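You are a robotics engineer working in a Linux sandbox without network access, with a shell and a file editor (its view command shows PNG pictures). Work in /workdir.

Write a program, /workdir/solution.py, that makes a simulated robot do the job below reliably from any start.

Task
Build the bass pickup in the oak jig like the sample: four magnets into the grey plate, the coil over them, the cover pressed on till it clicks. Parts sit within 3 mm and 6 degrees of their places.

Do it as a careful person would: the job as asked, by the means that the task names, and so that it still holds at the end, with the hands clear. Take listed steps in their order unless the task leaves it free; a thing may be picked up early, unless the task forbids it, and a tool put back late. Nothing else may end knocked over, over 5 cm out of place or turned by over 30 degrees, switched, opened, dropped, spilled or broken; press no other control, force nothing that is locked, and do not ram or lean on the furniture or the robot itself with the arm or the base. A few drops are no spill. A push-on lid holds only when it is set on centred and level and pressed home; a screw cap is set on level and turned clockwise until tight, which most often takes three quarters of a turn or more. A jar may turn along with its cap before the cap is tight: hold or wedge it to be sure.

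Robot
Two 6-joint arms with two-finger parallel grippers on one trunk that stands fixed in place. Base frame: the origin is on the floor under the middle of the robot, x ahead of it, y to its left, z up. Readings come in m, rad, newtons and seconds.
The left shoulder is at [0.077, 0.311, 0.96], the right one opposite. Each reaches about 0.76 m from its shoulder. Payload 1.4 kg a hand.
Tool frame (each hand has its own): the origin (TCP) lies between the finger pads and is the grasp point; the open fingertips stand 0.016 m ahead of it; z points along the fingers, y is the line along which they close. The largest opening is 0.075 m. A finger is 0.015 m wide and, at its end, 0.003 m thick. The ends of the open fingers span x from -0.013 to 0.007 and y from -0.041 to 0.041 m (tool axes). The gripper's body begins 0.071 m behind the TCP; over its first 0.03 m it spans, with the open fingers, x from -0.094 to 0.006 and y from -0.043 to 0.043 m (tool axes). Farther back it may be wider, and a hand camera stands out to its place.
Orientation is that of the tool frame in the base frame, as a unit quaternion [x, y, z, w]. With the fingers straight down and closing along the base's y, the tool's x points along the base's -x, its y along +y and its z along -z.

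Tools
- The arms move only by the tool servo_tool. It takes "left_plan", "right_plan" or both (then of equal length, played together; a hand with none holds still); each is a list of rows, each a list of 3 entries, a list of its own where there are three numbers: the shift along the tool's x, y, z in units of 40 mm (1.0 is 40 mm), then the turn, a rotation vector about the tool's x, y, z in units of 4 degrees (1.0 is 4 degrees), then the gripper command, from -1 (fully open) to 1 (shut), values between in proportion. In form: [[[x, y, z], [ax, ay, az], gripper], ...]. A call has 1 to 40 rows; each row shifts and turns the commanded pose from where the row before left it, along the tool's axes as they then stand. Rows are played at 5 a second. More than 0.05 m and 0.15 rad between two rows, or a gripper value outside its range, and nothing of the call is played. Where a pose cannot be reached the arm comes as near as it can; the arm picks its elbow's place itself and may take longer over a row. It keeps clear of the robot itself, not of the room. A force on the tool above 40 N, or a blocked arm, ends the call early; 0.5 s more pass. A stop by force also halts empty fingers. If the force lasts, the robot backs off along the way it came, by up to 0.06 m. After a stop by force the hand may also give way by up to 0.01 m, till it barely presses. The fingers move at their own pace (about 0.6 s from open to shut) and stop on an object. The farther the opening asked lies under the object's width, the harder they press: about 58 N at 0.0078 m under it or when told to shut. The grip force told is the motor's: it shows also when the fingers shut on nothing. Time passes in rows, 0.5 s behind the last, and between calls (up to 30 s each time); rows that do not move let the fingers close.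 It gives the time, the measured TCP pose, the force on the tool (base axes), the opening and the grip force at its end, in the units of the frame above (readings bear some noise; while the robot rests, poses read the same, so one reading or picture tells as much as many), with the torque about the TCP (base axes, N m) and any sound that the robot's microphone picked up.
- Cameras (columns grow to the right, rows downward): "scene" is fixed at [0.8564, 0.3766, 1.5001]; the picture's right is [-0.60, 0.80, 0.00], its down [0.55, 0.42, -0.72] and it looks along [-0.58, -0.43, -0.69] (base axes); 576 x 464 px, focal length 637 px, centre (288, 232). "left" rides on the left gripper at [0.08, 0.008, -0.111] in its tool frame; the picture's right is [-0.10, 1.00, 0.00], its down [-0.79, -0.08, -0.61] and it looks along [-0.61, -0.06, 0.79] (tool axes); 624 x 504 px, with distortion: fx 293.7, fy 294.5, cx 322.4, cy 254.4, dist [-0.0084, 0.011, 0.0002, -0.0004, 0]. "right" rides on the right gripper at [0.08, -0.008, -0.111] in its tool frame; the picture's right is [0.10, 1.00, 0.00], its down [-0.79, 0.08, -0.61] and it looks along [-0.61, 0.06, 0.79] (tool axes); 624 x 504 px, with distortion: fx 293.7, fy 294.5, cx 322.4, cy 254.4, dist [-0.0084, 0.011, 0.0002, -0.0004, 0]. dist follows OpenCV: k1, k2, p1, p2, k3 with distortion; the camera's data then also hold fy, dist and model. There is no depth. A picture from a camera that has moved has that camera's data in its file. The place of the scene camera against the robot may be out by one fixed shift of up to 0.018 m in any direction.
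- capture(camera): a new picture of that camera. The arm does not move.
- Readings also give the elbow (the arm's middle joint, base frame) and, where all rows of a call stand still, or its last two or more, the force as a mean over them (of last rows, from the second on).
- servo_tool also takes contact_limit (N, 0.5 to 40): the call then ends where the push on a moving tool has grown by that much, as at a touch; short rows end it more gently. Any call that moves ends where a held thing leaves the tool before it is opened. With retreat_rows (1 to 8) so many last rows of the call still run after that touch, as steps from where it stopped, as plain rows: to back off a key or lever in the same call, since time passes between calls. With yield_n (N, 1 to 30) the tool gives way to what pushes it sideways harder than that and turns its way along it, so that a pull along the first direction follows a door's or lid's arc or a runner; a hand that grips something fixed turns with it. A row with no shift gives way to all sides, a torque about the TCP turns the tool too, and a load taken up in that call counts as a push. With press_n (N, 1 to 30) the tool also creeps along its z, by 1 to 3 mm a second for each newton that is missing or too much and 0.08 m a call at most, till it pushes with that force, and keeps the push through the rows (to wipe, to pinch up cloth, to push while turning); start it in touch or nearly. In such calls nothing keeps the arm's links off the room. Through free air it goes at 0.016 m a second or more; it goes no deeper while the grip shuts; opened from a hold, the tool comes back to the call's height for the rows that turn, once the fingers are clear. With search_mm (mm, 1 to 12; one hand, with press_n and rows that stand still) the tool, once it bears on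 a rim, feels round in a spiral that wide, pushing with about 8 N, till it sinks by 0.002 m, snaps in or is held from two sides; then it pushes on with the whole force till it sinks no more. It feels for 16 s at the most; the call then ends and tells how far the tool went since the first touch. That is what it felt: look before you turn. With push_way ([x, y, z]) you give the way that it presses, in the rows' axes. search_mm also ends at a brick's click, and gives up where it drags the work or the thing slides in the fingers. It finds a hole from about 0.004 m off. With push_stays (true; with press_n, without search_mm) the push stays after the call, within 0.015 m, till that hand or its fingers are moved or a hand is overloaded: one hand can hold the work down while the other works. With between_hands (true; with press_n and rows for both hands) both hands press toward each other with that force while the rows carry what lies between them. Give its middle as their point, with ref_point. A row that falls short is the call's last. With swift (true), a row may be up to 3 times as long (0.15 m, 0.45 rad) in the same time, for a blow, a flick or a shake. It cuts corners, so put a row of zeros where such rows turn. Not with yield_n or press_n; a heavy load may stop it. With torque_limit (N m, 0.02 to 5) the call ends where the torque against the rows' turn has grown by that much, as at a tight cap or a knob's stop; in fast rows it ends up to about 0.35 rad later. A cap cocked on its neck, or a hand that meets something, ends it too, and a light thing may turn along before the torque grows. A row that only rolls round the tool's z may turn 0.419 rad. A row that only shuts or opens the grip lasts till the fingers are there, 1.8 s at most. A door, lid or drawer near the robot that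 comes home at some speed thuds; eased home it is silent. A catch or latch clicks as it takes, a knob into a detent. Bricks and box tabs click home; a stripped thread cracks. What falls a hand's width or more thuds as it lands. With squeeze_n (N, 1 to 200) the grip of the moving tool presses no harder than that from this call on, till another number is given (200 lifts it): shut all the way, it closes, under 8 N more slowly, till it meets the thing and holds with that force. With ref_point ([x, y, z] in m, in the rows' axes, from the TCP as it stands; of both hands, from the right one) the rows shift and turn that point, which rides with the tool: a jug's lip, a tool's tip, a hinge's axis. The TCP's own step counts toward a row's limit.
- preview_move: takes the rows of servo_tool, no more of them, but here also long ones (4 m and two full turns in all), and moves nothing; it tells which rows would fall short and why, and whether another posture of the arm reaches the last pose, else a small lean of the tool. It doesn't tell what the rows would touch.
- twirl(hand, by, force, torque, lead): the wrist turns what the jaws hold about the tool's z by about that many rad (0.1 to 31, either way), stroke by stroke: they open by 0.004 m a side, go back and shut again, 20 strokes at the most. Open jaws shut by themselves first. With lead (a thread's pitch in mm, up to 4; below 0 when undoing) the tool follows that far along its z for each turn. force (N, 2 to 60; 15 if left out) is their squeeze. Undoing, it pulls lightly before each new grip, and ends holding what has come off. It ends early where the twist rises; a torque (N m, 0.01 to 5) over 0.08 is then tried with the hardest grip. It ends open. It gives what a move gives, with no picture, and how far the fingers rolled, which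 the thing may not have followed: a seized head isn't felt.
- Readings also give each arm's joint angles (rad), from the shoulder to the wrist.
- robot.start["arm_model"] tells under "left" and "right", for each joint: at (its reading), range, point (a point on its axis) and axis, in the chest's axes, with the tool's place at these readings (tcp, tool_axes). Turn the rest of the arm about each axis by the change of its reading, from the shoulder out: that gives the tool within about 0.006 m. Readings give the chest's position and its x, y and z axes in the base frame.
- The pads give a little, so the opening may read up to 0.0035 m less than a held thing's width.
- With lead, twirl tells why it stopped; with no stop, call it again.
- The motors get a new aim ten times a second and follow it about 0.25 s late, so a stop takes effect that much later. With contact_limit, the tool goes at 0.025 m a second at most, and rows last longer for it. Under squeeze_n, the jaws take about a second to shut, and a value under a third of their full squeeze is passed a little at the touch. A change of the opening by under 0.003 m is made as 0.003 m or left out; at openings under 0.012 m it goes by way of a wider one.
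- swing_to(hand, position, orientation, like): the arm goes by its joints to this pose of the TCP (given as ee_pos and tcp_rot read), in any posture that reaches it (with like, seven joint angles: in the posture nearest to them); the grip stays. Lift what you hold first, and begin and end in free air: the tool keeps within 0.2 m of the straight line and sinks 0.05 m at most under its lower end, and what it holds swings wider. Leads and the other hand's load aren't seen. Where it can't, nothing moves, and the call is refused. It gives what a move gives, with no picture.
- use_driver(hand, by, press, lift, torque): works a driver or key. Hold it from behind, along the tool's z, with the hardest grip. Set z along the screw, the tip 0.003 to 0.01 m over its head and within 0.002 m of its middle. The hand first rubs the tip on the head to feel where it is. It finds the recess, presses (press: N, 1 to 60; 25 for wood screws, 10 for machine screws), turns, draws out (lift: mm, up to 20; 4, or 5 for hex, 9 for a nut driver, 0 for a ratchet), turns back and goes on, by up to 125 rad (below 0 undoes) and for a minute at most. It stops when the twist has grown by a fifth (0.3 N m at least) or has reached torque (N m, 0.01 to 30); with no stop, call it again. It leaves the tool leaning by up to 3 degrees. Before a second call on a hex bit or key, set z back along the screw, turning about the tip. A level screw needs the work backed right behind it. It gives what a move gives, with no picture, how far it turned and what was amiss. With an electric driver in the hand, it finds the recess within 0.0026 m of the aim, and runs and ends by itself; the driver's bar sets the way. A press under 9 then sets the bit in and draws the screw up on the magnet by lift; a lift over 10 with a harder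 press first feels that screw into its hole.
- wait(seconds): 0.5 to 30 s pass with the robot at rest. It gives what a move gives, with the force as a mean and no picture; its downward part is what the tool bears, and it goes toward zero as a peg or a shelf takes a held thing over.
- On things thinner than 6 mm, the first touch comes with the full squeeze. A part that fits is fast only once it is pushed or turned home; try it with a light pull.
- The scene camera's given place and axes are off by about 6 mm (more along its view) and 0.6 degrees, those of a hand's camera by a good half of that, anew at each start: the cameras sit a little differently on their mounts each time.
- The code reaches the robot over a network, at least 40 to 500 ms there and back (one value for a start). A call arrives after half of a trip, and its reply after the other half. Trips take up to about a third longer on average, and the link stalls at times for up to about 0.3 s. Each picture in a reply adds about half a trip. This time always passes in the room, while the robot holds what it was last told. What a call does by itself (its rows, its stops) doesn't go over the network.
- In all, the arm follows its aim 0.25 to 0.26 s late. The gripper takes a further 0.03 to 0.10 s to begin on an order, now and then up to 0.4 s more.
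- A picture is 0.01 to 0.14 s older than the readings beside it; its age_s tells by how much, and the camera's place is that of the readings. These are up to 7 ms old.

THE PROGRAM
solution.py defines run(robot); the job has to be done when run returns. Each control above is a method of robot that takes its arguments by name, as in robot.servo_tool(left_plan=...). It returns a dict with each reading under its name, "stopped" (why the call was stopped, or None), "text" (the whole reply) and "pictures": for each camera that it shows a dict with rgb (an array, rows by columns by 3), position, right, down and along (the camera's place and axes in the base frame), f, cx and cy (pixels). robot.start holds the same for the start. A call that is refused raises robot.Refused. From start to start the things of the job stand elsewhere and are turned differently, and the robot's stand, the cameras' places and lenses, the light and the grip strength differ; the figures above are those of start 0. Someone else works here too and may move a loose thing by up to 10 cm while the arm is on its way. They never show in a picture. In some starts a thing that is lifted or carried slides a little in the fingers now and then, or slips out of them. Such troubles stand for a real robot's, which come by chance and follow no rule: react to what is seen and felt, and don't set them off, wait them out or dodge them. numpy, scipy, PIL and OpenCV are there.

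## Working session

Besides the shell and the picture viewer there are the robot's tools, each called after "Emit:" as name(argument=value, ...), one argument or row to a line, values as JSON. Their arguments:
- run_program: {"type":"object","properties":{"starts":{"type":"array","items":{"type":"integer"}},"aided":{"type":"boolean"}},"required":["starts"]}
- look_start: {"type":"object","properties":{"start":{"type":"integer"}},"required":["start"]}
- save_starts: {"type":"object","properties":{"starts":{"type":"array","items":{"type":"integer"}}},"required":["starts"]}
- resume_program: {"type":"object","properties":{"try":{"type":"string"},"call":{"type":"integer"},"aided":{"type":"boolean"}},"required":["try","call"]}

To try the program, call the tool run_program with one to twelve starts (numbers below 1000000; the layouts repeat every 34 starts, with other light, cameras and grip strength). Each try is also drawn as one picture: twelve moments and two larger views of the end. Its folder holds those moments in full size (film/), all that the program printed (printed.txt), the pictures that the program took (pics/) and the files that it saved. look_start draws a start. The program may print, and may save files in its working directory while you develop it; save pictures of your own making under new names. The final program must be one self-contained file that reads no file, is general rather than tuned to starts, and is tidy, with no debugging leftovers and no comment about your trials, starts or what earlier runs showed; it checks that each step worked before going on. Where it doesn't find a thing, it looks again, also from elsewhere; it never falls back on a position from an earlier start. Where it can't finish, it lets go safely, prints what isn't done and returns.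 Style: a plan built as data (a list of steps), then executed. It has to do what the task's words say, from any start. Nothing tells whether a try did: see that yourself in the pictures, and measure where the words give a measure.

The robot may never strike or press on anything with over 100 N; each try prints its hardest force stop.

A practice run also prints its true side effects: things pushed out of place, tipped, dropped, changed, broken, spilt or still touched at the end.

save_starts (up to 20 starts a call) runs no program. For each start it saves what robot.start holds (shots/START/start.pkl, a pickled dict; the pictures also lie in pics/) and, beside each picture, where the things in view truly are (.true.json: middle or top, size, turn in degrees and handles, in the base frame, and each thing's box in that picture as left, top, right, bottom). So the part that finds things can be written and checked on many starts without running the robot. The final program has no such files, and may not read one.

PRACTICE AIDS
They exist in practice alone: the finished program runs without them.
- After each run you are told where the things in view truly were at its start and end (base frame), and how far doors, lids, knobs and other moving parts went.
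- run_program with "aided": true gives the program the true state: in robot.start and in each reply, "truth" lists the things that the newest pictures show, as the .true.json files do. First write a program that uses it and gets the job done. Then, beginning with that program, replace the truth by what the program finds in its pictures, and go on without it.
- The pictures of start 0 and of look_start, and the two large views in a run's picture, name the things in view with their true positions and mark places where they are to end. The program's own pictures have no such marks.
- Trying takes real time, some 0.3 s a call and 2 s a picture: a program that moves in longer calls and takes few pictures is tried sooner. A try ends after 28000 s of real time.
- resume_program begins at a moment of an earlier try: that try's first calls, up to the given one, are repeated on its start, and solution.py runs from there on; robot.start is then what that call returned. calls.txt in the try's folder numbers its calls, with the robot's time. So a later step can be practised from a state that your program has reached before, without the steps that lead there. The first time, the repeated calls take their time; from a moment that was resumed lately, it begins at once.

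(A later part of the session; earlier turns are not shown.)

```bash
cd /workdir && cat mkfinal.sh && sh mkfinal.sh && wc solution.py && grep -n -i -E "say\(|DEV|truth|open\(|pickle|start [0-9]|trial" solution.py | head -20; python -m pyflakes solution.py 2>&1 | head
```

```text
cat src/[a-g]_*.py | grep -v '# DEV$' > solution.py
python3 - <<'P'
import ast,re
s=open('solution.py').read()
ast.parse(s)
print(len(s.splitlines()),'lines; say:',len(re.findall(r'\bsay\(',s)),'DEV:',s.count('DEV'),'truth:',s.count('truth'),'open(',s.count('open('),'longest',max(map(len,s.splitlines())))
P
1674 lines; say: 0 DEV: 0 truth: 0 open( 0 longest 125
 1674 10783 88214 solution.py
python3.13: No module named pyflakes
```

```bash
cd /workdir && sed -n 1,420p solution.py
```

```text
"""Builds the bass pickup in its jig: four magnets into the plate, the coil over them, the cover on top.

The arms read their own pose only roughly, so every picture of a hand camera is used twice: to place
the parts and to refine a model of that arm's errors.  Lengths are in metres, angles in radians, poses
are 4 x 4 matrices, and small motions are (turn, shift) six-vectors.
"""
import functools
import itertools
from collections import Counter
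from dataclasses import dataclass, replace
from typing import Callable

import cv2
import numpy as np
from scipy.spatial.transform import Rotation

MM = 0.001
DEG = np.pi / 180
HANDS = ("right", "left")
TABLE = 0.800               # height of the bench top
PLATE = TABLE + 21 * MM     # height of the grey plate's face
PITCH = 19 * MM             # from hole to hole
HOLES = (np.arange(4) - 1.5) * PITCH
HOLE_DEPTH = 5 * MM
PROUD = 1.5 * MM            # how far the cover stands above its seat till it is pressed home
WIDE = 75 * MM              # largest opening of the fingers
RETRIES = 6                 # how often a step that failed is tried again


class Trouble(Exception):
    """A step did not work out."""


# ---------------------------------------------------------------- geometry

def pose(shift=(0, 0, 0), turn=(0, 0, 0)):
    shift, turn = np.broadcast_arrays(np.asarray(shift, float), np.asarray(turn, float))
    out = np.zeros(shift.shape[:-1] + (4, 4))
    out[..., :3, :3] = Rotation.from_rotvec(turn.reshape(-1, 3).copy()).as_matrix().reshape(turn.shape + (3,))
    out[..., :3, 3] = shift
    out[..., 3, 3] = 1
    return out


def motion(six):
    return pose(six[..., 3:], six[..., :3])


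def as_six(frame):
    turn = Rotation.from_matrix(frame[..., :3, :3].reshape(-1, 3, 3)).as_rotvec()
    return np.concatenate([turn.reshape(frame.shape[:-2] + (3,)), frame[..., :3, 3]], -1)


def inverse(frame):
    return np.linalg.inv(frame)


def apply(frame, points):
    return points @ np.swapaxes(frame[..., :3, :3], -1, -2) + frame[..., None, :3, 3]


def skew(vector):
    return np.cross(np.eye(3), vector[..., None, :])


def adjoint(frame):
    """Carries a small motion from the axes of a frame into those of its parent."""
    out = np.zeros(frame.shape[:-2] + (6, 6))
    out[..., :3, :3] = out[..., 3:, 3:] = frame[..., :3, :3]
    out[..., 3:, :3] = skew(frame[..., :3, 3]) @ frame[..., :3, :3]
    return out


def level(place, yaw=0.0):
    return pose(place, np.multiply.outer(yaw, (0, 0, 1)))


def raised(frame, height):
    return pose(np.multiply.outer(height, (0, 0, 1))) @ frame


def yaw_of(frame):
    return np.arctan2(frame[..., 1, 0], frame[..., 0, 0])


def pointing_down(lean=0.0, tilt=0.0):
    """Tool axes over a level thing: leaning about the closing line (camera on top), tilted across it."""
    return (pose(turn=np.multiply.outer(tilt, (1, 0, 0))) @ np.diag([-1.0, 1, -1, 1])
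            @ pose(turn=np.multiply.outer(lean, (0, 1, 0))))


class Chain:
    """The nominal kinematics of one arm."""

    USED = [0, 1, 3, 4, 5, 6]

    def __init__(self, model, origin):
        self.zero = np.array(model["at"])[self.USED]
        self.low, self.high = np.array(model["range"])[self.USED].T
        axes = np.array(model["axis"])[self.USED]
        axes /= np.linalg.norm(axes, axis=1, keepdims=True)
        self.points = np.array(model["point"])[self.USED] + origin
        self.screws = np.c_[axes, np.cross(self.points, axes)]
        self.spins = np.zeros((6, 4, 4))
        self.spins[:, :3, :3], self.spins[:, :3, 3] = skew(axes), self.screws[:, 3:]
        self.tool = pose(np.array(model["tcp"]) + origin,
                         Rotation.from_matrix(np.array(model["tool_axes"]).T).as_rotvec())

    def links(self, joints):
        """How each link has moved from where the model gives it."""
        angle = (joints - self.zero)[..., None, None]
        own = np.eye(4) + np.sin(angle) * self.spins + (1 - np.cos(angle)) * (self.spins @ self.spins)
        return np.stack(list(itertools.accumulate(np.moveaxis(own, -3, 0), np.matmul)), -3)

    def forward(self, joints):
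        return self.links(joints)[..., -1, :, :] @ self.tool

    def jacobian(self, joints):
        """The tool's pose, and its motion in its own axes for a turn of each joint."""
        links = self.links(joints)
        tool = links[..., -1, :, :] @ self.tool
        columns = adjoint(inverse(tool)[..., None, :, :] @ links) @ self.screws[..., None]
        return tool, np.swapaxes(columns[..., 0], -1, -2)

    def solve(self, target, joints=None):
        """Joint angles for a pose, elbow up; NaN where it is out of reach."""
        if joints is None:
            wrist = apply(target, np.array([[-0.043, 0, -0.13]]))[..., 0, :2] - self.points[0, :2]
            bearing = np.arctan2(wrist[..., 1], wrist[..., 0])
            roll = (bearing - np.arctan2(-target[..., 0, 1], target[..., 1, 1]) + np.pi) % (2 * np.pi) - np.pi
            sense = np.sign(self.screws[0, 2])      # the arms mirror each other
            joints = np.stack(np.broadcast_arrays(sense * bearing, 0.8, 1.5, 0.9, np.pi / 2, sense * roll), -1)
        for _ in range(25):
            tool, slope = self.jacobian(joints)
            miss = as_six(inverse(tool) @ target)
            if np.abs(miss).max() < 1e-6:
                break
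            back = np.swapaxes(slope, -1, -2)
            step = np.linalg.solve(back @ slope + 1e-6 * np.eye(6), back @ miss[..., None])[..., 0]
            joints = joints + step / np.maximum(1, np.abs(step).max(-1, keepdims=True) / 0.4)
        return np.where(np.abs(miss).max(-1, keepdims=True) < 1e-4, joints, np.nan)

    def room(self, joints, elbow=0.62):
        """How far the worst joint is from its end; a nearly straight elbow counts as an end."""
        low = np.maximum(self.low, [-9, -9, elbow, -9, 0.5, -9])
        high = np.minimum(self.high, [9, 9, 9, 9, 2.64, 9])
        return np.nan_to_num(np.minimum(joints - low, high - joints).min(-1), nan=-1.0)


# ---------------------------------------------------------------- shapes and pictures

GREY, BLUE, WARM, TINT = range(4)


@dataclass
class Edge:
    """A line of points where one of these colour channels steps along the normals: up (sign 1), down or either way."""
    points: np.ndarray
    normals: np.ndarray
    channels: list
    sign: int
    slant: tuple = (-99, 99)    # it shows to rays that cross it outward by so much for each unit that they fall


def rounded(length, width, radius, z=0.0, x=0.0, step=3 * MM):
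    """Points and outward normals round a level rectangle with round corners."""
    points, normals = [], []
    half = np.array([length, width]) / 2 - radius
    for quarter, corner in enumerate(half * [[1, 1], [-1, 1], [-1, -1], [1, -1]]):
        count = max(4, int(2 * radius / step)) if radius > 3.5 * MM else 0
        for angle in (quarter + (np.arange(count) + 0.5) / max(count, 1)) * np.pi / 2:
            normals.append([np.cos(angle), np.sin(angle)])
            points.append(corner)
        normal = np.array([-np.sin(quarter * np.pi / 2), np.cos(quarter * np.pi / 2)])
        side = 2 * half[quarter % 2]
        count = int(side / step)
        for run in (np.arange(count) + 0.5) / max(count, 1) * side:
            normals.append(normal)
            points.append(corner + run * np.array([-normal[1], normal[0]]))
    normals = np.pad(normals, ((0, 0), (0, 1)))
    return np.pad(points, ((0, 0), (0, 1))) + radius * normals + [x, 0, z], normals


def circles(diameter, places=(0,), heights=(0,), step=3 * MM):
    rings = [rounded(diameter, diameter, diameter / 2, z, x, step) for x in places for z in heights]
    return np.vstack([ring[0] for ring in rings]), np.vstack([ring[1] for ring in rings])


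class Shape:
    """A kind of thing.  Its frame lies in the middle of its top, x along its length, z up."""

    def __init__(self, name, size, corner, proof, edges):
        self.name, self.size, self.corner = name, np.array(size), corner
        self.proof = proof      # the share of its outline that has to show where it is expected
        self.round = size[0] == size[1]
        counts = [len(edge.points) for edge in edges]
        self.points = np.vstack([edge.points for edge in edges])
        self.normals = np.vstack([edge.normals for edge in edges])
        self.edges = edges
        self.line = np.repeat(range(len(edges)), counts)
        self.sign = np.repeat([edge.sign for edge in edges], counts)
        self.uses = np.repeat([np.isin(range(4), edge.channels) for edge in edges], counts, axis=0)
        self.slant = np.repeat([edge.slant for edge in edges], counts, axis=0).T
        self.shell = np.vstack([rounded(size[0], size[1], corner, z)[0] for z in (0, -size[2])])
        self.doubt = np.array([0.003 if self.round else 0.015] * 3 + [2 * MM] * 3)      # of a first guess at its pose


JIG = Shape("jig", (130 * MM, 56 * MM, 21 * MM), 3 * MM, 0.62, [
    Edge(*circles(10.2 * MM, HOLES), [GREY], 1),
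    Edge(*rounded(96 * MM, 34 * MM, 3 * MM), [BLUE], -1),
    Edge(*rounded(130 * MM, 56 * MM, 3 * MM, -7.3 * MM, step=4 * MM), [WARM], -1, (0, 0.9)),
    Edge(*rounded(130 * MM, 56 * MM, 3 * MM, -20.5 * MM, step=4 * MM), [WARM], -1, (-99, 0))])
SAMPLE = Shape("sample", (98 * MM, 38 * MM, 29 * MM), 3 * MM, 0.62, [
    Edge(*circles(9.2 * MM, HOLES), [GREY], -1)])
MAGNET = Shape("magnet", (9.5 * MM, 9.5 * MM, 21 * MM), 4.75 * MM, 0.5, [
    Edge(*circles(9.3 * MM, heights=[-0.7 * MM], step=1.5 * MM), [GREY, TINT], -1)])
COIL = Shape("coil", (85 * MM, 25 * MM, 12 * MM), 10 * MM, 0.62, [
    Edge(*rounded(85 * MM, 25 * MM, 10 * MM), [BLUE], -1),
    Edge(*rounded(68 * MM, 11 * MM, 4 * MM), [BLUE], 1)])
COVER = Shape("cover", (92 * MM, 31 * MM, 15.5 * MM), 4 * MM, 0.62, [
    Edge(*circles(10.4 * MM, HOLES), [GREY], 1),
    Edge(*rounded(92 * MM, 31 * MM, 4 * MM, step=5 * MM), [GREY], 0, (0, 99)),
    Edge(*rounded(92 * MM, 31 * MM, 4 * MM, -15.5 * MM, step=5 * MM), [GREY], 0, (-99, 0))])
COVER_IN_JIG = Shape("cover", COVER.size, COVER.corner, 0.5, [
    Edge(*circles(11.2 * MM, HOLES), [GREY], 1),
    Edge(*rounded(92 * MM, 31 * MM, 4 * MM, step=4 * MM), [GREY, WARM], 1, (0, 99)),
    Edge(*rounded(92 * MM, 31 * MM, 4 * MM, -15.5 * MM, step=4 * MM), [GREY, WARM], 1, (-99, 0))])
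COVER_PLAY = pose(np.array(list(itertools.product((0, -3, 3), (0, -2, 2), [0]))) * MM)     # where it may lie, from its seat

# Corners of one finger in the tool frame with the hand shut, and the lines that its camera sees of it.
FINGER = np.array([[6.15, 2.65, 15.86], [6.41, 7.43, -11.91], [6.85, 26.95, -59.9],
                   [4.81, 0.22, 16.39], [-8.83, -0.31, 11.37], [-44.02, 1.76, -28.8]]) * MM
FINGER_LINES = ((0, 1, 8), (1, 2, 16), (3, 0, 2), (4, 3, 3), (5, 4, 16))
FINGER_ROOT = np.array([[7, 0, -66], [7, 38, -66], [-60, 0, -60], [-60, 30, -60]]) * MM
PALM_ROW = 365              # below this row a hand camera sees only its own gripper


def fingers(opening):
    """The outline of both fingers as the camera on that hand sees it."""
    points, normals = [], []
    for side, (a, b, count) in itertools.product((1, -1), FINGER_LINES):
        start, end = (FINGER[[a, b]] + [0, opening / 2, 0]) * [1, side, 1]
        share = np.linspace(0.12, 0.88, count) if count > 2 else np.array([0.4, 0.6])
        normal = side * np.cross(end - start, start - [0.08, 0, -0.111])
        points.append(start + np.outer(share, end - start))
        normals.append(np.tile(normal / np.linalg.norm(normal), (count, 1)))
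    return Shape("fingers", (WIDE, WIDE / 2, WIDE), 0, 0.55, [Edge(np.vstack(points), np.vstack(normals), [BLUE], 1)])


@dataclass
class Sighting:
    """A shape fitted in a picture.  Moving it by a small motion m misfits by slope @ m + misfit."""
    pose: np.ndarray        # in the camera's frame
    slope: np.ndarray
    misfit: np.ndarray
    seen: float             # share of the outline that was in view
    found: float            # share of that which showed where it should


class Picture:
    """One camera picture with its lens.  All points are given in the camera's frame."""

    def __init__(self, data):
        self.rgb = data["rgb"]
        self.focal = np.array([data["f"], data.get("fy", data["f"])])
        self.centre = np.array([data["cx"], data["cy"]])
        self.bend = np.array(data.get("dist", np.zeros(5)))
        axes = np.array([data["right"], data["down"], data["along"]]).T
        self.told = pose(data["position"], Rotation.from_matrix(axes).as_rotvec())
        self.blocked = np.zeros(self.rgb.shape[:2], np.uint8)

    @property
    @functools.lru_cache(maxsize=3)
    def channels(self):
        red, green, blue = cv2.split(self.rgb.astype(np.float32))
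        return np.dstack([(red + green + blue) / 3, blue, red - blue, 100 * (red + 20) / (blue + 20)])

    def project(self, points):
        depth = np.maximum(points[..., 2], 0.01)
        x, y = points[..., 0] / depth, points[..., 1] / depth
        k1, k2, p1, p2, k3 = self.bend
        r2 = np.minimum(x * x + y * y, 4)
        gain = 1 + r2 * (k1 + r2 * (k2 + r2 * k3))
        return np.stack([x * gain + 2 * p1 * x * y + p2 * (r2 + 2 * x * x),
                         y * gain + 2 * p2 * x * y + p1 * (r2 + 2 * y * y)], -1) * self.focal + self.centre

    @staticmethod
    def sample(image, pixels, outside=0, blend=cv2.INTER_LINEAR):
        flat = pixels.reshape(-1, pixels.shape[-2], 2).astype(np.float32)
        return cv2.remap(image, flat, None, blend, borderValue=outside).reshape(pixels.shape[:-1] + image.shape[2:])

    def hidden(self, solids, margin=2):
        """A mask of what is blocked anyway and of what these convex solids cover."""
        mask = np.zeros_like(self.blocked)
        for solid in solids:
            cv2.fillConvexPoly(mask, cv2.convexHull(np.round(self.project(solid)).astype(np.int32)), 1)
        mask[:2] = mask[-2:] = mask[:, :2] = mask[:, -2:] = 1
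        return self.blocked | cv2.dilate(mask, cv2.getStructuringElement(cv2.MORPH_ELLIPSE, (2 * margin + 1,) * 2))

    def outline(self, shape, frame, mask):
        """Pixels and pixel normals of a shape's edge points, which of them face the camera and which are in view."""
        points = apply(frame, shape.points)
        normals = shape.normals @ frame[:3, :3].T
        along = np.cross(points if shape.name == "fingers" else frame[:3, 2], normals)
        pixels = self.project(points)
        run = self.project(points + 1e-4 * along) - pixels
        across = run[:, ::-1] * [1, -1] / np.maximum(np.linalg.norm(run, axis=1, keepdims=True), 1e-12)
        across *= np.sign(np.sum((self.project(points + 1e-4 * normals) - pixels) * across, 1, keepdims=True))
        slant = np.sum(points * normals, 1) / np.maximum(np.abs(points @ frame[:3, 2]), 0.01)
        facing = (slant > shape.slant[0]) & (slant < shape.slant[1])
        return pixels, across, facing, facing & (self.sample(mask, pixels, 1, cv2.INTER_NEAREST) == 0)

    def steps(self, shape, pixels, across, reach):
        """How far along each normal the expected step lies, and its height."""
        run = np.arange(-reach - 1.5, reach + 1.51, 0.5)
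        strip = (pixels[:, None] + run[:, None] * across[:, None]
                 + np.multiply.outer([-1, 0, 1], across[:, None, ::-1] * [1, -1]))
        profile = self.sample(self.channels, strip, 0, cv2.INTER_CUBIC).mean(0)
        rise = (profile[:, 4:] + profile[:, 3:-1] - profile[:, 1:-3] - profile[:, :-4]) / 3
        sign = shape.sign[:, None, None]
        rise = np.where(sign == 0, np.abs(rise), sign * rise)
        rise = np.where(shape.uses[:, None], rise, -np.inf).max(-1)
        peak = (rise[:, 1:-1] >= rise[:, :-2]) & (rise[:, 1:-1] >= rise[:, 2:])
        best = (rise[:, 1:-1] * peak * np.exp(-0.5 * (run[3:-3] / reach) ** 2)).argmax(1)
        rows = np.arange(len(best))
        before, top, after = (rise[rows, best + i] for i in range(3))
        offset = run[best + 3] + 0.5 * np.clip(0.5 * (before - after) / np.minimum(before - 2 * top + after, -1e-6), -1, 1)
        return offset, top * peak[rows, best]

    def fit(self, shape, frame, doubt, mask, reach=4.0, faint=4.0):
        """Fits a shape's outline, starting from a pose that is good to about `doubt` (a six-vector)."""
        lines = np.eye(shape.line.max() + 1)[shape.line]
        nudges = motion(1e-5 * np.eye(6))
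        start, widths = frame, np.zeros(lines.shape[1])
        for span in np.geomspace(reach, 1.5, 4):
            pixels, across, facing, visible = self.outline(shape, frame, mask)
            offset, height = self.steps(shape, pixels, across, np.ceil(span))
            used = visible & (height > faint)
            if used.sum() < 6:
                return Sighting(start, np.zeros((6, 6)), np.zeros(6), visible.sum() / facing.sum(), 0.0)
            moved = self.project(apply(frame @ nudges, shape.points))
            slope = np.c_[np.sum((moved - pixels) * across, -1).T / 1e-5, lines][used]
            firm = 1 / np.r_[doubt, np.full(len(widths), 0.4)]
            strayed = np.r_[as_six(inverse(start) @ frame), 0 * widths]
            change = np.r_[np.zeros(6), widths]
            for scale in span * np.array([1, 0.5, 0.3, 0.2, 0.2]):
                weight = 1 / np.hypot(1, (slope @ change - offset[used]) / scale) / max(0.45, span / 3)
                change = np.linalg.lstsq(np.vstack([slope * weight[:, None], np.diag(firm)]),
                                         np.r_[offset[used] * weight, -strayed * firm], rcond=None)[0]
            frame, widths = frame @ motion(change[:6]), change[6:]
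        misfit = slope @ change - offset[used]
        system = np.vstack([np.c_[slope[:, 6:], slope[:, :6], misfit] * weight[:, None],
                            np.c_[np.diag(firm[6:]), np.zeros((len(widths), 6)), widths * firm[6:]]])
        reduced = np.linalg.qr(system, mode="r")[len(widths):len(widths) + 6, len(widths):]
        return Sighting(frame, reduced[:, :6], reduced[:, 6], visible.sum() / facing.sum(),
                        np.sum(np.abs(misfit) < 0.6) / visible.sum())

    def shades(self, frame, *radii):
        """The brightness on rings round the origin of a frame."""
        rings = apply(frame, np.multiply.outer(radii, circles(10 * MM)[1]))
        return self.sample(self.channels, self.project(rings))[..., GREY]

    def bright_disc(self, frame):
        """Whether an evenly bright spot lies here on an evenly darker ground, as a magnet's end does on the bench."""
        inner, outer = self.shades(frame, 1 * MM, 2.5 * MM), self.shades(frame, 7.5 * MM, 10 * MM)
        step = np.median(inner) - np.median(outer)
        return step > 0.2 * np.median(outer) and np.percentile(inner, 10) - np.percentile(outer, 90) > 0.65 * step

    def search(self, shape, frame, half, yaws, mask, scales=(1.0,), cell=1.25 * MM):
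        """Slides a shape's top outline over the plane of `frame`; gives (score, pose, scale), best first."""
        pad = int(0.6 * shape.size[0] / cell) + 3
        xs, ys = (np.arange(-n, n + 1) * cell for n in np.round(np.array(half) / cell).astype(int) + pad)
        pixels = self.project(apply(frame, np.stack(np.broadcast_arrays(xs, ys[:, None], 0.0), -1)))
        free = 1 - self.sample(mask, pixels, 1, cv2.INTER_NEAREST).astype(np.float32)
        if not free.any():
            return []
        top = np.flatnonzero((shape.points[:, 2] > -1 * MM) & (shape.sign != 0))
        plan = self.sample(self.channels, pixels)
        bearings = np.arange(16, dtype=np.float32)[:, None, None] * np.float32(np.pi / 8)
        fits = {}
        for channel in np.flatnonzero(shape.uses[top].any(0)):
            flat = cv2.GaussianBlur(np.log(plan[..., channel] + 20), (0, 0), 0.8)
            dx, dy = cv2.Sobel(flat, -1, 1, 0) / 8, cv2.Sobel(flat, -1, 0, 1) / 8
            size = np.hypot(dx, dy)
            cosine = (dx * np.cos(bearings) + dy * np.sin(bearings)) / (size + 1e-6)
            fits[channel] = cosine * cosine * cosine * (size / (size + 0.025) * free)
        slopes = {line: np.max([fits[channel] for channel in shape.edges[line].channels], 0)
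                  for line in set(shape.line[top])}
        best = np.zeros((len(ys) - 2 * pad, len(xs) - 2 * pad), np.float32)
        choice = np.zeros(best.shape, int)
        options = list(itertools.product(yaws, scales))
        for index, (yaw, scale) in enumerate(options):
            turn = level((0, 0, 0), yaw)
            cells = np.round(apply(turn, shape.points[top])[:, :2] * scale / cell).astype(int) + pad
            normals = apply(turn, shape.normals[top]) * shape.sign[top, None]
            ways = np.round(np.arctan2(normals[:, 1], normals[:, 0]) * 8 / np.pi).astype(int) % 16
            total, count = np.zeros_like(best), np.zeros_like(best)
            for (column, row), way, line in zip(cells, ways, shape.line[top]):
                window = np.s_[row:row + best.shape[0], column:column + best.shape[1]]
                total += slopes[line][way][window]
                count += free[window]
            total /= np.maximum(count, 0.7 * len(top))
            choice[total > best] = index
            best = np.maximum(best, total)
        peaks = np.argwhere((best > 0.25) & (best == cv2.dilate(best, np.ones((9, 9)))))
        found = [(best[row, column], frame @ level((xs[column + pad], ys[row + pad], 0), options[choice[row, column]][0]),
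                  options[choice[row, column]][1]) for row, column in peaks]
        return sorted(found, key=lambda entry: -entry[0])


# ---------------------------------------------------------------- what is known of the arms and the parts

class Calibration:
    """How the true pose of one hand follows from its joint readings."""

    # Joint zeros, sag of the three lifting joints, play in the joints, the arm's foot, the tool's seat.
    ZERO, SAG, PLAY, FOOT, SEAT = np.s_[0:6], np.s_[6:9], np.s_[9:15], np.s_[15:21], np.s_[21:27]
    USUAL = np.r_[np.zeros(6), -0.015, -0.06, -0.08, np.array([2.8, 1.1, 0, 0, 1.6, 0]) * 1e-3, np.zeros(12)]
    DOUBT = np.r_[[0.04] * 6, 0.02, 0.035, 0.05, [0.001] * 6, [0.004] * 3, [2 * MM] * 3, [0.005] * 3, [1.5 * MM] * 3]
```

```bash
cd /workdir && sed -n 420,860p solution.py
```

```text
    def __init__(self, chain, mount):
        self.chain = chain
        self.mount = mount      # the camera in the tool frame
        self.errors = self.USUAL.copy()

    def levers(self, joints):
        """How much the wrist rises for a turn of each lifting joint."""
        tool, slope = self.chain.jacobian(joints)
        moves = adjoint(pose((0.043, 0, 0.13))) @ slope
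        return (tool[..., None, 2, :3] @ moves[..., 3:, 1:4])[..., 0, :]

    def bent(self, joints, pull):
        change = self.errors[self.ZERO] + self.errors[self.PLAY] * pull + 0 * joints
        change[..., 1:4] += self.errors[self.SAG] * self.levers(joints)
        return change

    def foot(self):
        origin = pose(self.chain.points[0])
        return origin @ motion(self.errors[self.FOOT]) @ inverse(origin)

    def tool(self, joints, pull=0.0):
        return self.foot() @ self.chain.forward(joints + self.bent(joints, pull)) @ motion(self.errors[self.SEAT])

    def slope(self, joints, pull):
        """The tool's motion in its own axes for a change of each error."""
        tool, turns = self.chain.jacobian(joints + self.bent(joints, pull))
        return np.concatenate([turns, turns[..., 1:4] * self.levers(joints)[..., None, :], turns * pull[..., None, :],
                               adjoint(inverse(tool) @ pose(self.chain.points[0])), np.eye(6) + 0 * turns], -1)

    def joints(self, tool, near=None, pull=0.0):
        """The readings at which the tool truly has this pose; NaN where it is out of reach."""
        true = self.chain.solve(inverse(self.foot()) @ tool @ inverse(motion(self.errors[self.SEAT])), near)
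        known = np.nan_to_num(true)
        return true - self.bent(known - self.bent(known, pull), pull)


class Thing:
    """Something that rests level at a known height, or askew where it has fallen."""

    def __init__(self, shape, frame, askew=False):
        self.shape, self.askew = shape, askew
        tilt = as_six(level((0, 0, 0), -yaw_of(frame)) @ frame)[:2] if askew else (0, 0)
        self.state = np.r_[tilt, yaw_of(frame), frame[:3, 3]]       # roll, pitch, yaw, x, y, z
        self.free = np.s_[:] if askew else np.s_[2:5]               # those of them that are measured

    @property
    def xy(self):
        return self.state[3:5]

    @property
    def top(self):
        return self.state[5]

    @property
    def pose(self):
        return level(self.state[3:], self.state[2]) @ pose(turn=self.state[:3] * [1, 1, 0])

    def slope(self):
        """Its motion in its own axes for a change of each measured part of its state."""
        slope = adjoint(inverse(self.pose) @ pose(self.state[3:]))
        slope[:, :2] = np.eye(6, 2)
        return slope[:, self.free]


class View:
    """A picture of a hand camera, the readings at that time, and the things measured in it."""

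    def __init__(self, picture, calibration, joints, pull, loose=1.0):
        self.picture, self.calibration, self.joints, self.pull = picture, calibration, joints, pull
        self.stray = np.zeros(6)    # what the calibration does not explain of this one pose
        self.doubt = loose * np.array([0.0015] * 3 + [0.4 * MM] * 3)
        self.sightings = {}
        self.hints = {}             # by shape, what a search of the whole picture gave

    @property
    def tool(self):
        return self.calibration.tool(self.joints, self.pull) @ motion(self.stray)

    @property
    def camera(self):
        return self.tool @ self.calibration.mount


class World:
    """Adjusts the calibrations and the places of the things to all views at once."""

    FIRST, LATEST = 12, 36      # how many of the first and of the latest views are kept
    ALIKE = 6                   # and how many from one posture

    def __init__(self):
        self.views = []
        self.cost = 0.0

    def adjust(self, rounds=3):
        views = [view for view in self.views if view.sightings]
        arms = list(dict.fromkeys(view.calibration for view in views))
        things = list(dict.fromkeys(thing for view in views for thing in view.sightings))
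        blocks = ([(arm, arm.errors, arm.USUAL, arm.DOUBT) for arm in arms]
                  + [(thing, thing.state[thing.free], thing.state[thing.free].copy(),
                      np.r_[1, 1, 0.01 if thing.shape.round else 1, 1, 1, 1][thing.free]) for thing in things]
                  + [(view, view.stray, 0, view.doubt) for view in views])
        ends = np.cumsum([0] + [len(block[1]) for block in blocks])
        span = {block[0]: np.arange(a, b) for block, a, b in zip(blocks, ends, ends[1:])}
        firm = 1 / np.concatenate([block[3] for block in blocks] or [[]])
        for _ in range(rounds if views else 0):
            strayed = np.concatenate([values - usual for _, values, usual, _ in blocks]) * firm
            matrix, pressure, cost = np.diag(firm ** 2), strayed * firm, strayed @ strayed
            frames, freedoms = {thing: thing.pose for thing in things}, {thing: thing.slope() for thing in things}
            for arm in arms:
                own = [view for view in views if view.calibration is arm]
                joints, pull, stray = (np.array(part) for part in zip(*((v.joints, v.pull, v.stray) for v in own)))
                tools, slopes = arm.tool(joints, pull) @ motion(stray), arm.slope(joints, pull)
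                index, seen, sights = zip(*((i, *entry) for i, v in enumerate(own) for entry in v.sightings.items()))
                in_tool = inverse(tools[list(index)]) @ np.array([frames[thing] for thing in seen])
                misses = as_six(inverse(arm.mount @ np.array([sight.pose for sight in sights])) @ in_tool)
                for i, thing, sight, miss, by_tool in zip(index, seen, sights, misses, -adjoint(inverse(in_tool))):
                    rows = sight.slope @ np.c_[by_tool @ slopes[i], freedoms[thing], by_tool]
                    misfit = sight.slope @ miss + sight.misfit
                    columns = np.r_[span[arm], span[thing], span[own[i]]]
                    matrix[np.ix_(columns, columns)] += rows.T @ rows
                    pressure[columns] += rows.T @ misfit
                    cost += misfit @ misfit
            step = -np.linalg.solve(matrix, pressure)
            self.cost = cost + step @ pressure
            for owner, values, _, _ in blocks:
                values += step[span[owner]]
            if np.abs(step).max() < 0.002:
                break

    def accept(self, view, thing, sighting, limit=40.0):
        """Takes a sighting in, unless it is a weak one that contradicts the others."""
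        if view not in self.views:
            self.views.append(view)
            later = self.views[self.FIRST:]
            alike = [other for other in later
                     if other.calibration is view.calibration and np.abs(other.joints - view.joints).max() < 0.07]
            if len(alike) > self.ALIKE or len(later) > self.LATEST:
                self.views.remove((alike if len(alike) > self.ALIKE else later)[0])
                self.adjust()
        before, state, doubt = self.cost, thing.state.copy(), view.doubt
        earlier = {other: other.sightings[thing] for other in self.views if thing in other.sightings}
        anchored = any(other.shape is JIG for other in view.sightings)
        vague = sighting.slope * [0.02, 0.006, 0.002, 0.1 * MM, 0.1 * MM, 0.5 * MM]     # the shapes are not exact
        soften = np.linalg.inv(np.linalg.cholesky(np.eye(6) + vague @ vague.T))
        view.sightings[thing] = replace(sighting, slope=soften @ sighting.slope, misfit=soften @ sighting.misfit)
        self.adjust(5)
        mistakable = anchored and thing.shape.round
        if self.cost > before + limit and (sighting.found > 0.85 or sighting.found * sighting.seen > 0.6 and not mistakable):
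            if anchored:        # the part has been nudged
                for other in earlier:
                    del other.sightings[thing]
            else:               # the arm has strayed more than usual
                view.doubt = 4 * doubt
            self.adjust(5)
        if self.cost < before + limit:
            return True
        del view.sightings[thing]
        for other, old in earlier.items():
            other.sightings[thing] = old
        view.stray[:], thing.state[:], view.doubt, self.cost = 0, state, doubt, before
        self.adjust(5)
        return False


# ---------------------------------------------------------------- one arm with its camera

class Arm:
    """Moves one arm through true poses, allowing for its calibration and for the friction in its joints."""

    FRICTION = np.array([4, 18, 12, 13, 10, 6]) * 1e-3     # how far a joint trails its command
    STIFFNESS = np.array([80, 80, 80, 10, 10, 10])         # newton metres for each radian that it trails
    LIFTING = np.array([0, 1, 1, 1, 0, 0], bool)           # the joints that move the tool up and down
    MOST_GIVE = np.array([1, 1, 1, 1, 2, 2]) * 0.18        # trailing by more counts as being blocked

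    def __init__(self, robot, hand):
        self.robot, self.hand = robot, hand
        self.chain = Chain(robot.start["arm_model"][hand], np.array(robot.start["chest position"]))
        self.heard = ""             # all sounds so far
        self.load = None
        self.take(robot.start)
        told = pose(robot.start[hand + "_ee_pos"], Rotation.from_quat(robot.start[hand + "_tcp_rot"]).as_rotvec())
        self.told_mount = inverse(told) @ Picture(robot.start["pictures"][hand]).told
        self.calibration = Calibration(self.chain, self.told_mount)
        self.aim = self.chain.solve(told, self.joints)      # the joint angles last commanded
        self.lead = np.outer((-0.8, 0.8), self.FRICTION)    # command minus outcome, turning back and forth
        self.grip = WIDE
        self.way = np.ones(6)       # which way each joint turned in the last descent
        self.finger_sightings = []

    def take(self, reply):
        self.reply = reply
        self.heard += str(reply.get("heard", ""))
        self.joints = np.array(reply[self.hand + "_joint angles"])[Chain.USED]
        self.opening = reply[self.hand + "_opening"]
        self.stray = np.zeros(6)
        if self.load and abs(self.opening - self.load.hold.width) > 4 * MM:
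            name, self.load = self.load.shape.name, None
            self.relax()
            raise Trouble(f"the {name} is not in the fingers")
        return reply

    @property
    def pull(self):
        return np.clip((self.joints - self.aim) / self.FRICTION * 2, -1, 1)

    @property
    def tool(self):
        return self.calibration.tool(self.joints, self.pull) @ motion(self.stray)

    def row(self, six):
        return [(six[3:] / 0.04).tolist(), (six[:3] / (4 * DEG)).tolist(), float(1 - 2 * self.grip / WIDE)]

    def send(self, path, rest, pace=1.0):
        """Commands these joint angles in turn, then rests for some rows; tells whether all of it was played."""
        stations = [self.aim]
        for goal in np.clip(np.reshape(path, (-1, 6)), self.chain.low + 0.005, self.chain.high - 0.005):
            start = stations[-1]
            poses = self.chain.forward(np.linspace(start, goal, 9))
            steps = as_six(inverse(poses[:-1]) @ poses[1:]) * 8
            size = max(np.linalg.norm(steps[:, :3], axis=1).max() / 0.12, np.linalg.norm(steps[:, 3:], axis=1).max() / 0.035)
            stations += list(np.linspace(start, goal, int(size / pace) + 2)[1:])
        poses = self.chain.forward(np.array(stations + stations[-1:] * rest))
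        rows = [self.row(six) for six in as_six(inverse(poses[:-1]) @ poses[1:])]
        for first in range(0, len(rows), 40):
            reply = self.take(self.robot.servo_tool(**{self.hand + "_plan": rows[first:first + 40]}))
            if reply["stopped"] or any("out of reach" in key for key in reply):
                return False
        self.aim = stations[-1]
        return True

    def play(self, path=(), grip=None, rest=0, pace=1.0):
        self.grip = self.grip if grip is None else grip
        if not self.send(path, rest, pace):
            self.relax()
            raise Trouble(f"the {self.hand} arm was stopped on its way")

    def swing(self, joints):
        """Commands joint angles outright, which also ends any doubt about what was last commanded."""
        target = self.chain.forward(joints)
        self.take(self.robot.swing_to(hand=self.hand, position=target[:3, 3].tolist(),
                                      orientation=Rotation.from_matrix(target[:3, :3]).as_quat().tolist(),
                                      like=np.insert(joints, 2, 0).tolist()))
        self.aim = joints

    def along(self, tools):
        path = self.calibration.joints(tools)
        if not np.isfinite(path).all():
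            raise Trouble(f"the {self.hand} arm cannot reach that far")
        return path

    def leads(self, way):
        return np.where(way > 0, self.lead[1], self.lead[0])

    def descend(self, target, up):
        """Comes straight down onto a pose, against the direction up, with every joint already pulling its way."""
        path = self.along(pose(np.linspace(20 * MM * up, 0, 5)) @ target)
        self.way = np.where(path[-1] >= path[0], 1, -1)
        slack = np.clip(0.012 - np.abs(path[-1] - path[0]), 0.003, 0.006)
        self.play([path[0] + self.leads(-self.way) - self.way * slack], rest=1)
        self.play(path + self.leads(self.way), rest=2)

    def sink(self, depth, lag=3 * MM):
        """Creeps on downward after a descent, till something holds the tool back by that lag."""
        ease = np.where(self.LIFTING, np.inf, 0.55 * self.FRICTION)     # or the other joints would creep too
        start, aim = self.calibration.tool(self.joints), np.clip(self.aim, self.joints - ease, self.joints + ease)
        depths = np.linspace(0, depth, int(1.5 * depth / lag) + 2)
        path = self.along(raised(start, -depths))
        for joints, depth in zip(path[1:], depths[1:]):
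            self.play([aim + joints - path[0]], rest=1)
            if self.calibration.tool(self.joints)[2, 3] - (start[2, 3] - depth) > lag:
                return

    def learn(self, target, share):
        """Notes by how much the joints have missed the target of the last descent."""
        goal, reached = self.along(np.array([target, self.tool]))
        self.lead[(self.way > 0).astype(int), np.arange(6)] += share * np.clip(goal - reached, -0.03, 0.03)
        self.lead = np.clip(self.lead, -0.02 - self.FRICTION, 0.02 + self.FRICTION)

    def rise(self, height):
        """Goes straight up by that much, or as far as the arm reaches."""
        path = self.calibration.joints(raised(self.tool, np.linspace(0, height, 6)), self.joints)
        path = path[np.logical_and.accumulate(self.chain.room(path, 0.5) > min(0, self.chain.room(self.joints, 0.5) - 0.01))]
        if len(path) > 1:
            way = np.clip((path[-1] - path[0]) / 0.015, -1, 1)
            self.play(path + np.abs(way) * self.leads(way), rest=1)

    def relax(self):
        """Stops pushing on whatever the hand touches."""
        try:
            self.swing(self.joints)
        except self.robot.Refused:      # it is too near the robot's body, so it goes back to where it came from
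            origin, self.aim = self.aim, self.joints
            self.send([origin], rest=2)
            self.swing(self.joints)

    def give(self, joints, point, force):
        """By how much the joints trail their commands under a push at a point of the tool, both in its axes."""
        wrench = np.concatenate([np.cross(point, force), force], -1)
        return (wrench[..., None, :] @ self.chain.jacobian(joints)[1])[..., 0, :] / self.STIFFNESS

    def press(self, point, force):
        """Pushes with this force, in the axes of the bench, at a point of the tool that is in touch already."""
        goal = self.joints + self.give(self.joints, point, force @ self.tool[:3, :3])
        self.play(np.linspace(self.aim, goal, 5)[1:], rest=3)

    def look(self, loose=1.0):
        picture = Picture(self.robot.capture(camera=self.hand)["pictures"][self.hand])
        self.block(picture)
        return View(picture, self.calibration, self.joints, self.pull, loose)

    def block(self, picture):
        finger = np.vstack([FINGER, FINGER_ROOT]) + [0, self.opening / 2, 0]
        seen = inverse(self.calibration.mount)
        picture.blocked = picture.hidden([apply(seen, finger[part] * [1, side, 1]) for side in (1, -1)
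                                          for part in ([0, 1, 3, 4, 5], [1, 2, 5, 6, 7, 8, 9])], 3)
        picture.blocked[PALM_ROW:] = 1

    def find_fingers(self, picture):
        """Refines where the camera sits from the outline of the fingers in its picture."""
        shape, told = fingers(self.opening), inverse(self.told_mount)
        picture.blocked[:] = 0
        mask = picture.hidden([])
        frame = inverse(self.calibration.mount)
        if not self.finger_sightings:
            pixels, across, _, _ = picture.outline(shape, told, mask)
            side, depth = np.arange(-10, 10.1, 0.5) * MM, np.arange(-12, 12.1, 3) * MM
            tries = pose(list(itertools.product(side, side, depth))) @ told
            pixels = picture.project(apply(tries, shape.points))
            shade = np.log(picture.channels[..., BLUE] + 20)
            rise = picture.sample(shade, pixels + 1.5 * across) - picture.sample(shade, pixels - 1.5 * across)
            frame = tries[np.tanh(rise / 0.2).mean(1).argmax()]
        doubt = np.array([0.005] * 3 + [3 * MM] * 3)
        sighting = picture.fit(shape, frame, doubt, mask, faint=2.5)
        if sighting.found > shape.proof:
            self.finger_sightings.append(sighting)
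            slopes = [np.diag(1 / doubt)] + [s.slope for s in self.finger_sightings]
            goals = [np.zeros(6)] + [s.slope @ as_six(inverse(told) @ s.pose) - s.misfit for s in self.finger_sightings]
            error = np.linalg.lstsq(np.vstack(slopes), np.concatenate(goals), rcond=None)[0]
            self.calibration.mount = inverse(told @ motion(error))
        self.block(picture)


# ---------------------------------------------------------------- room to move

def hand_surface(opening):
    """Points on the fingers, the gripper's body, its camera and the wrist, in the tool frame."""
    points = []
    for z in (16, 12, 8, 3, -3, -9, -15, -22, -29, -36, -43, -50, -57, -64):
        back = np.interp(z, (-64, -29, 8, 16), (-94, -45, -13, -6))
        thick = np.interp(z, (-60, -12, 16), (27, 7.5, 3))
        for x in np.linspace(back, 6.5, 4 if z > -20 else 2):
            points += [(x, side * (opening / 2 / MM + y), z) for side in (1, -1) for y in (0, thick / 2, thick)]
    points += itertools.product((-94, -45, 6), np.linspace(-43, 43, 11), (-71, -101))
    points += itertools.product((62, 98), (-24, -8, 8, 24), (-95, -130))
    points += itertools.product((-78, -8), (-35, 0, 35), (-130, -170))
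    return np.array(points) * MM


class Bench:
    """Knows how near a point is to the things on the bench, to tall clutter and to the robot's shoulders."""

    CELL = 10 * MM
    XS, YS = np.arange(0.2, 0.85, CELL), np.arange(-0.5, 0.5, CELL)
    ZS = TABLE + np.arange(35, 106, 10) * MM
    LOW = TABLE + 13 * MM       # flat clutter is not mapped: only the fingertips go below this

    def __init__(self, shoulder):
        self.shoulder = np.abs(shoulder[:2])
        self.voxels = np.stack(np.meshgrid(self.XS, self.YS, self.ZS, indexing="ij"), -1)
        self.suspect = np.zeros(self.voxels.shape[:3], bool)
        self.empty = np.zeros(self.voxels.shape[:3], bool)
        self.heights = np.full(self.voxels.shape[:2], self.LOW)

    def carve(self, view):
        """Space through which the bare bench top shows is empty."""
        picture, mask = view.picture, view.picture.hidden([])
        grey, warm = (cv2.blur(picture.channels[..., channel], (3, 3)) for channel in (GREY, WARM))
        clutter = cv2.dilate(((warm > 0.22 * (grey + 20)) | (grey > 225)).astype(np.uint8), np.ones((5, 5)))
        points = apply(inverse(view.camera), self.voxels.reshape(len(self.XS), -1, 3))
        pixels = picture.project(points)
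        seen = (picture.sample(mask, pixels, 1, cv2.INTER_NEAREST) == 0) & (points[..., 2] > 0.05)
        hit = picture.sample(clutter, pixels, 0, cv2.INTER_NEAREST) > 0
        self.suspect |= (seen & hit).reshape(self.empty.shape)
        self.empty |= (seen & ~hit).reshape(self.empty.shape)

    def map(self, things):
        """Tall clutter is what has never shown as empty, from the bench top up, where no known thing stands."""
        layers = np.logical_and.accumulate(self.suspect & ~self.empty, -1).sum(-1)
        for thing in things:
            margin = 45 * MM if thing.shape in (JIG, SAMPLE) else 10 * MM
            layers[self.gap(thing, self.voxels[:, :, 0] * [1, 1, 0]) < margin] = 0
        self.heights = cv2.dilate(np.r_[self.LOW, self.ZS + 5 * MM][layers], np.ones((3, 3)))

    @staticmethod
    def gap(thing, points):
        local = apply(inverse(thing.pose), points)
        beyond = np.abs(local[..., :2]) - (thing.shape.size[:2] / 2 - thing.shape.corner)
        aside = np.linalg.norm(np.maximum(beyond, 0), axis=-1) + np.minimum(beyond.max(-1), 0) - thing.shape.corner
        return np.maximum(aside, local[..., 2])

    def gaps(self, tools, points, things):
        """For each tool pose, the least distance of these points of the hand to the clutter and to each thing."""
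        placed = apply(tools, points)
        rows = np.clip(np.round((placed[..., 0] - self.XS[0]) / self.CELL).astype(int), 0, len(self.XS) - 1)
        columns = np.clip(np.round((placed[..., 1] - self.YS[0]) / self.CELL).astype(int), 0, len(self.YS) - 1)
        ground = self.heights[rows, columns]
        ground[(ground == self.LOW) & (np.linalg.norm(points[:, [0, 2]], axis=1) < 50 * MM)] = TABLE - 5 * MM
        clear = np.minimum(placed[..., 2] - ground, np.linalg.norm(np.abs(placed[..., :2]) - self.shoulder, axis=-1) - 0.07)
        return np.stack([clear.min(-1)] + [self.gap(thing, placed).min(-1) for thing in things], -1)


# ---------------------------------------------------------------- choosing how to hold a part

@dataclass
class Hold:
    """One manner of holding a part."""
    shape: Shape
    width: float                # of what is between the fingers
    tips: float                 # height of the fingertips over the part's foot
    plays: tuple                # by how many millimetres the fingers may open wider than that width
    leans: range                # degrees by which the hand may lean
    shifts: tuple = (0,)        # millimetres by which it may be off the part's middle, along it
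    sides: tuple = (0,)         # and across it
    tilts: tuple = (0, 4, -4, 8, -8)        # degrees by which the part may be tilted, for the sake of reach

    def grasps(self):
        """Poses of the tool in the frame of the part, and how awkward each is."""
        leans, shifts, sides = (grid.ravel() for grid in np.meshgrid(self.leans, self.shifts, self.sides))
        tools = pose(np.c_[shifts, sides, 0 * sides] * MM) @ pointing_down(leans * DEG) @ pose((0, 0, -11 * MM))
        lowest = apply(tools, np.array([[-6, 0, 16], [6, 0, 16]]) * MM)[..., 2].min(-1)
        awkward = ((leans - 10) / 55) ** 2 + (shifts != 0) + 0.6 * (sides != 0)
        return raised(tools, self.tips - self.shape.size[2] - lowest), awkward


HOLDS = {
    MAGNET: [Hold(MAGNET, MAGNET.size[1], 9.5 * MM, (14, 9, 6), range(-40, 31, 5), shifts=(0, 3, -3), tilts=(0,))],
    COIL: [Hold(COIL, COIL.size[1], 3 * MM, (14, 8), range(-40, 41, 5)),
           Hold(COIL, 7 * MM, 5 * MM, (7,), range(-40, 21, 10), (0, 14, -14), (9, -9), (0, 8, -8))],    # by one wall
    COVER: [Hold(COVER, COVER.size[1], 5 * MM, (14, 8), range(-40, 41, 5))],
}
```

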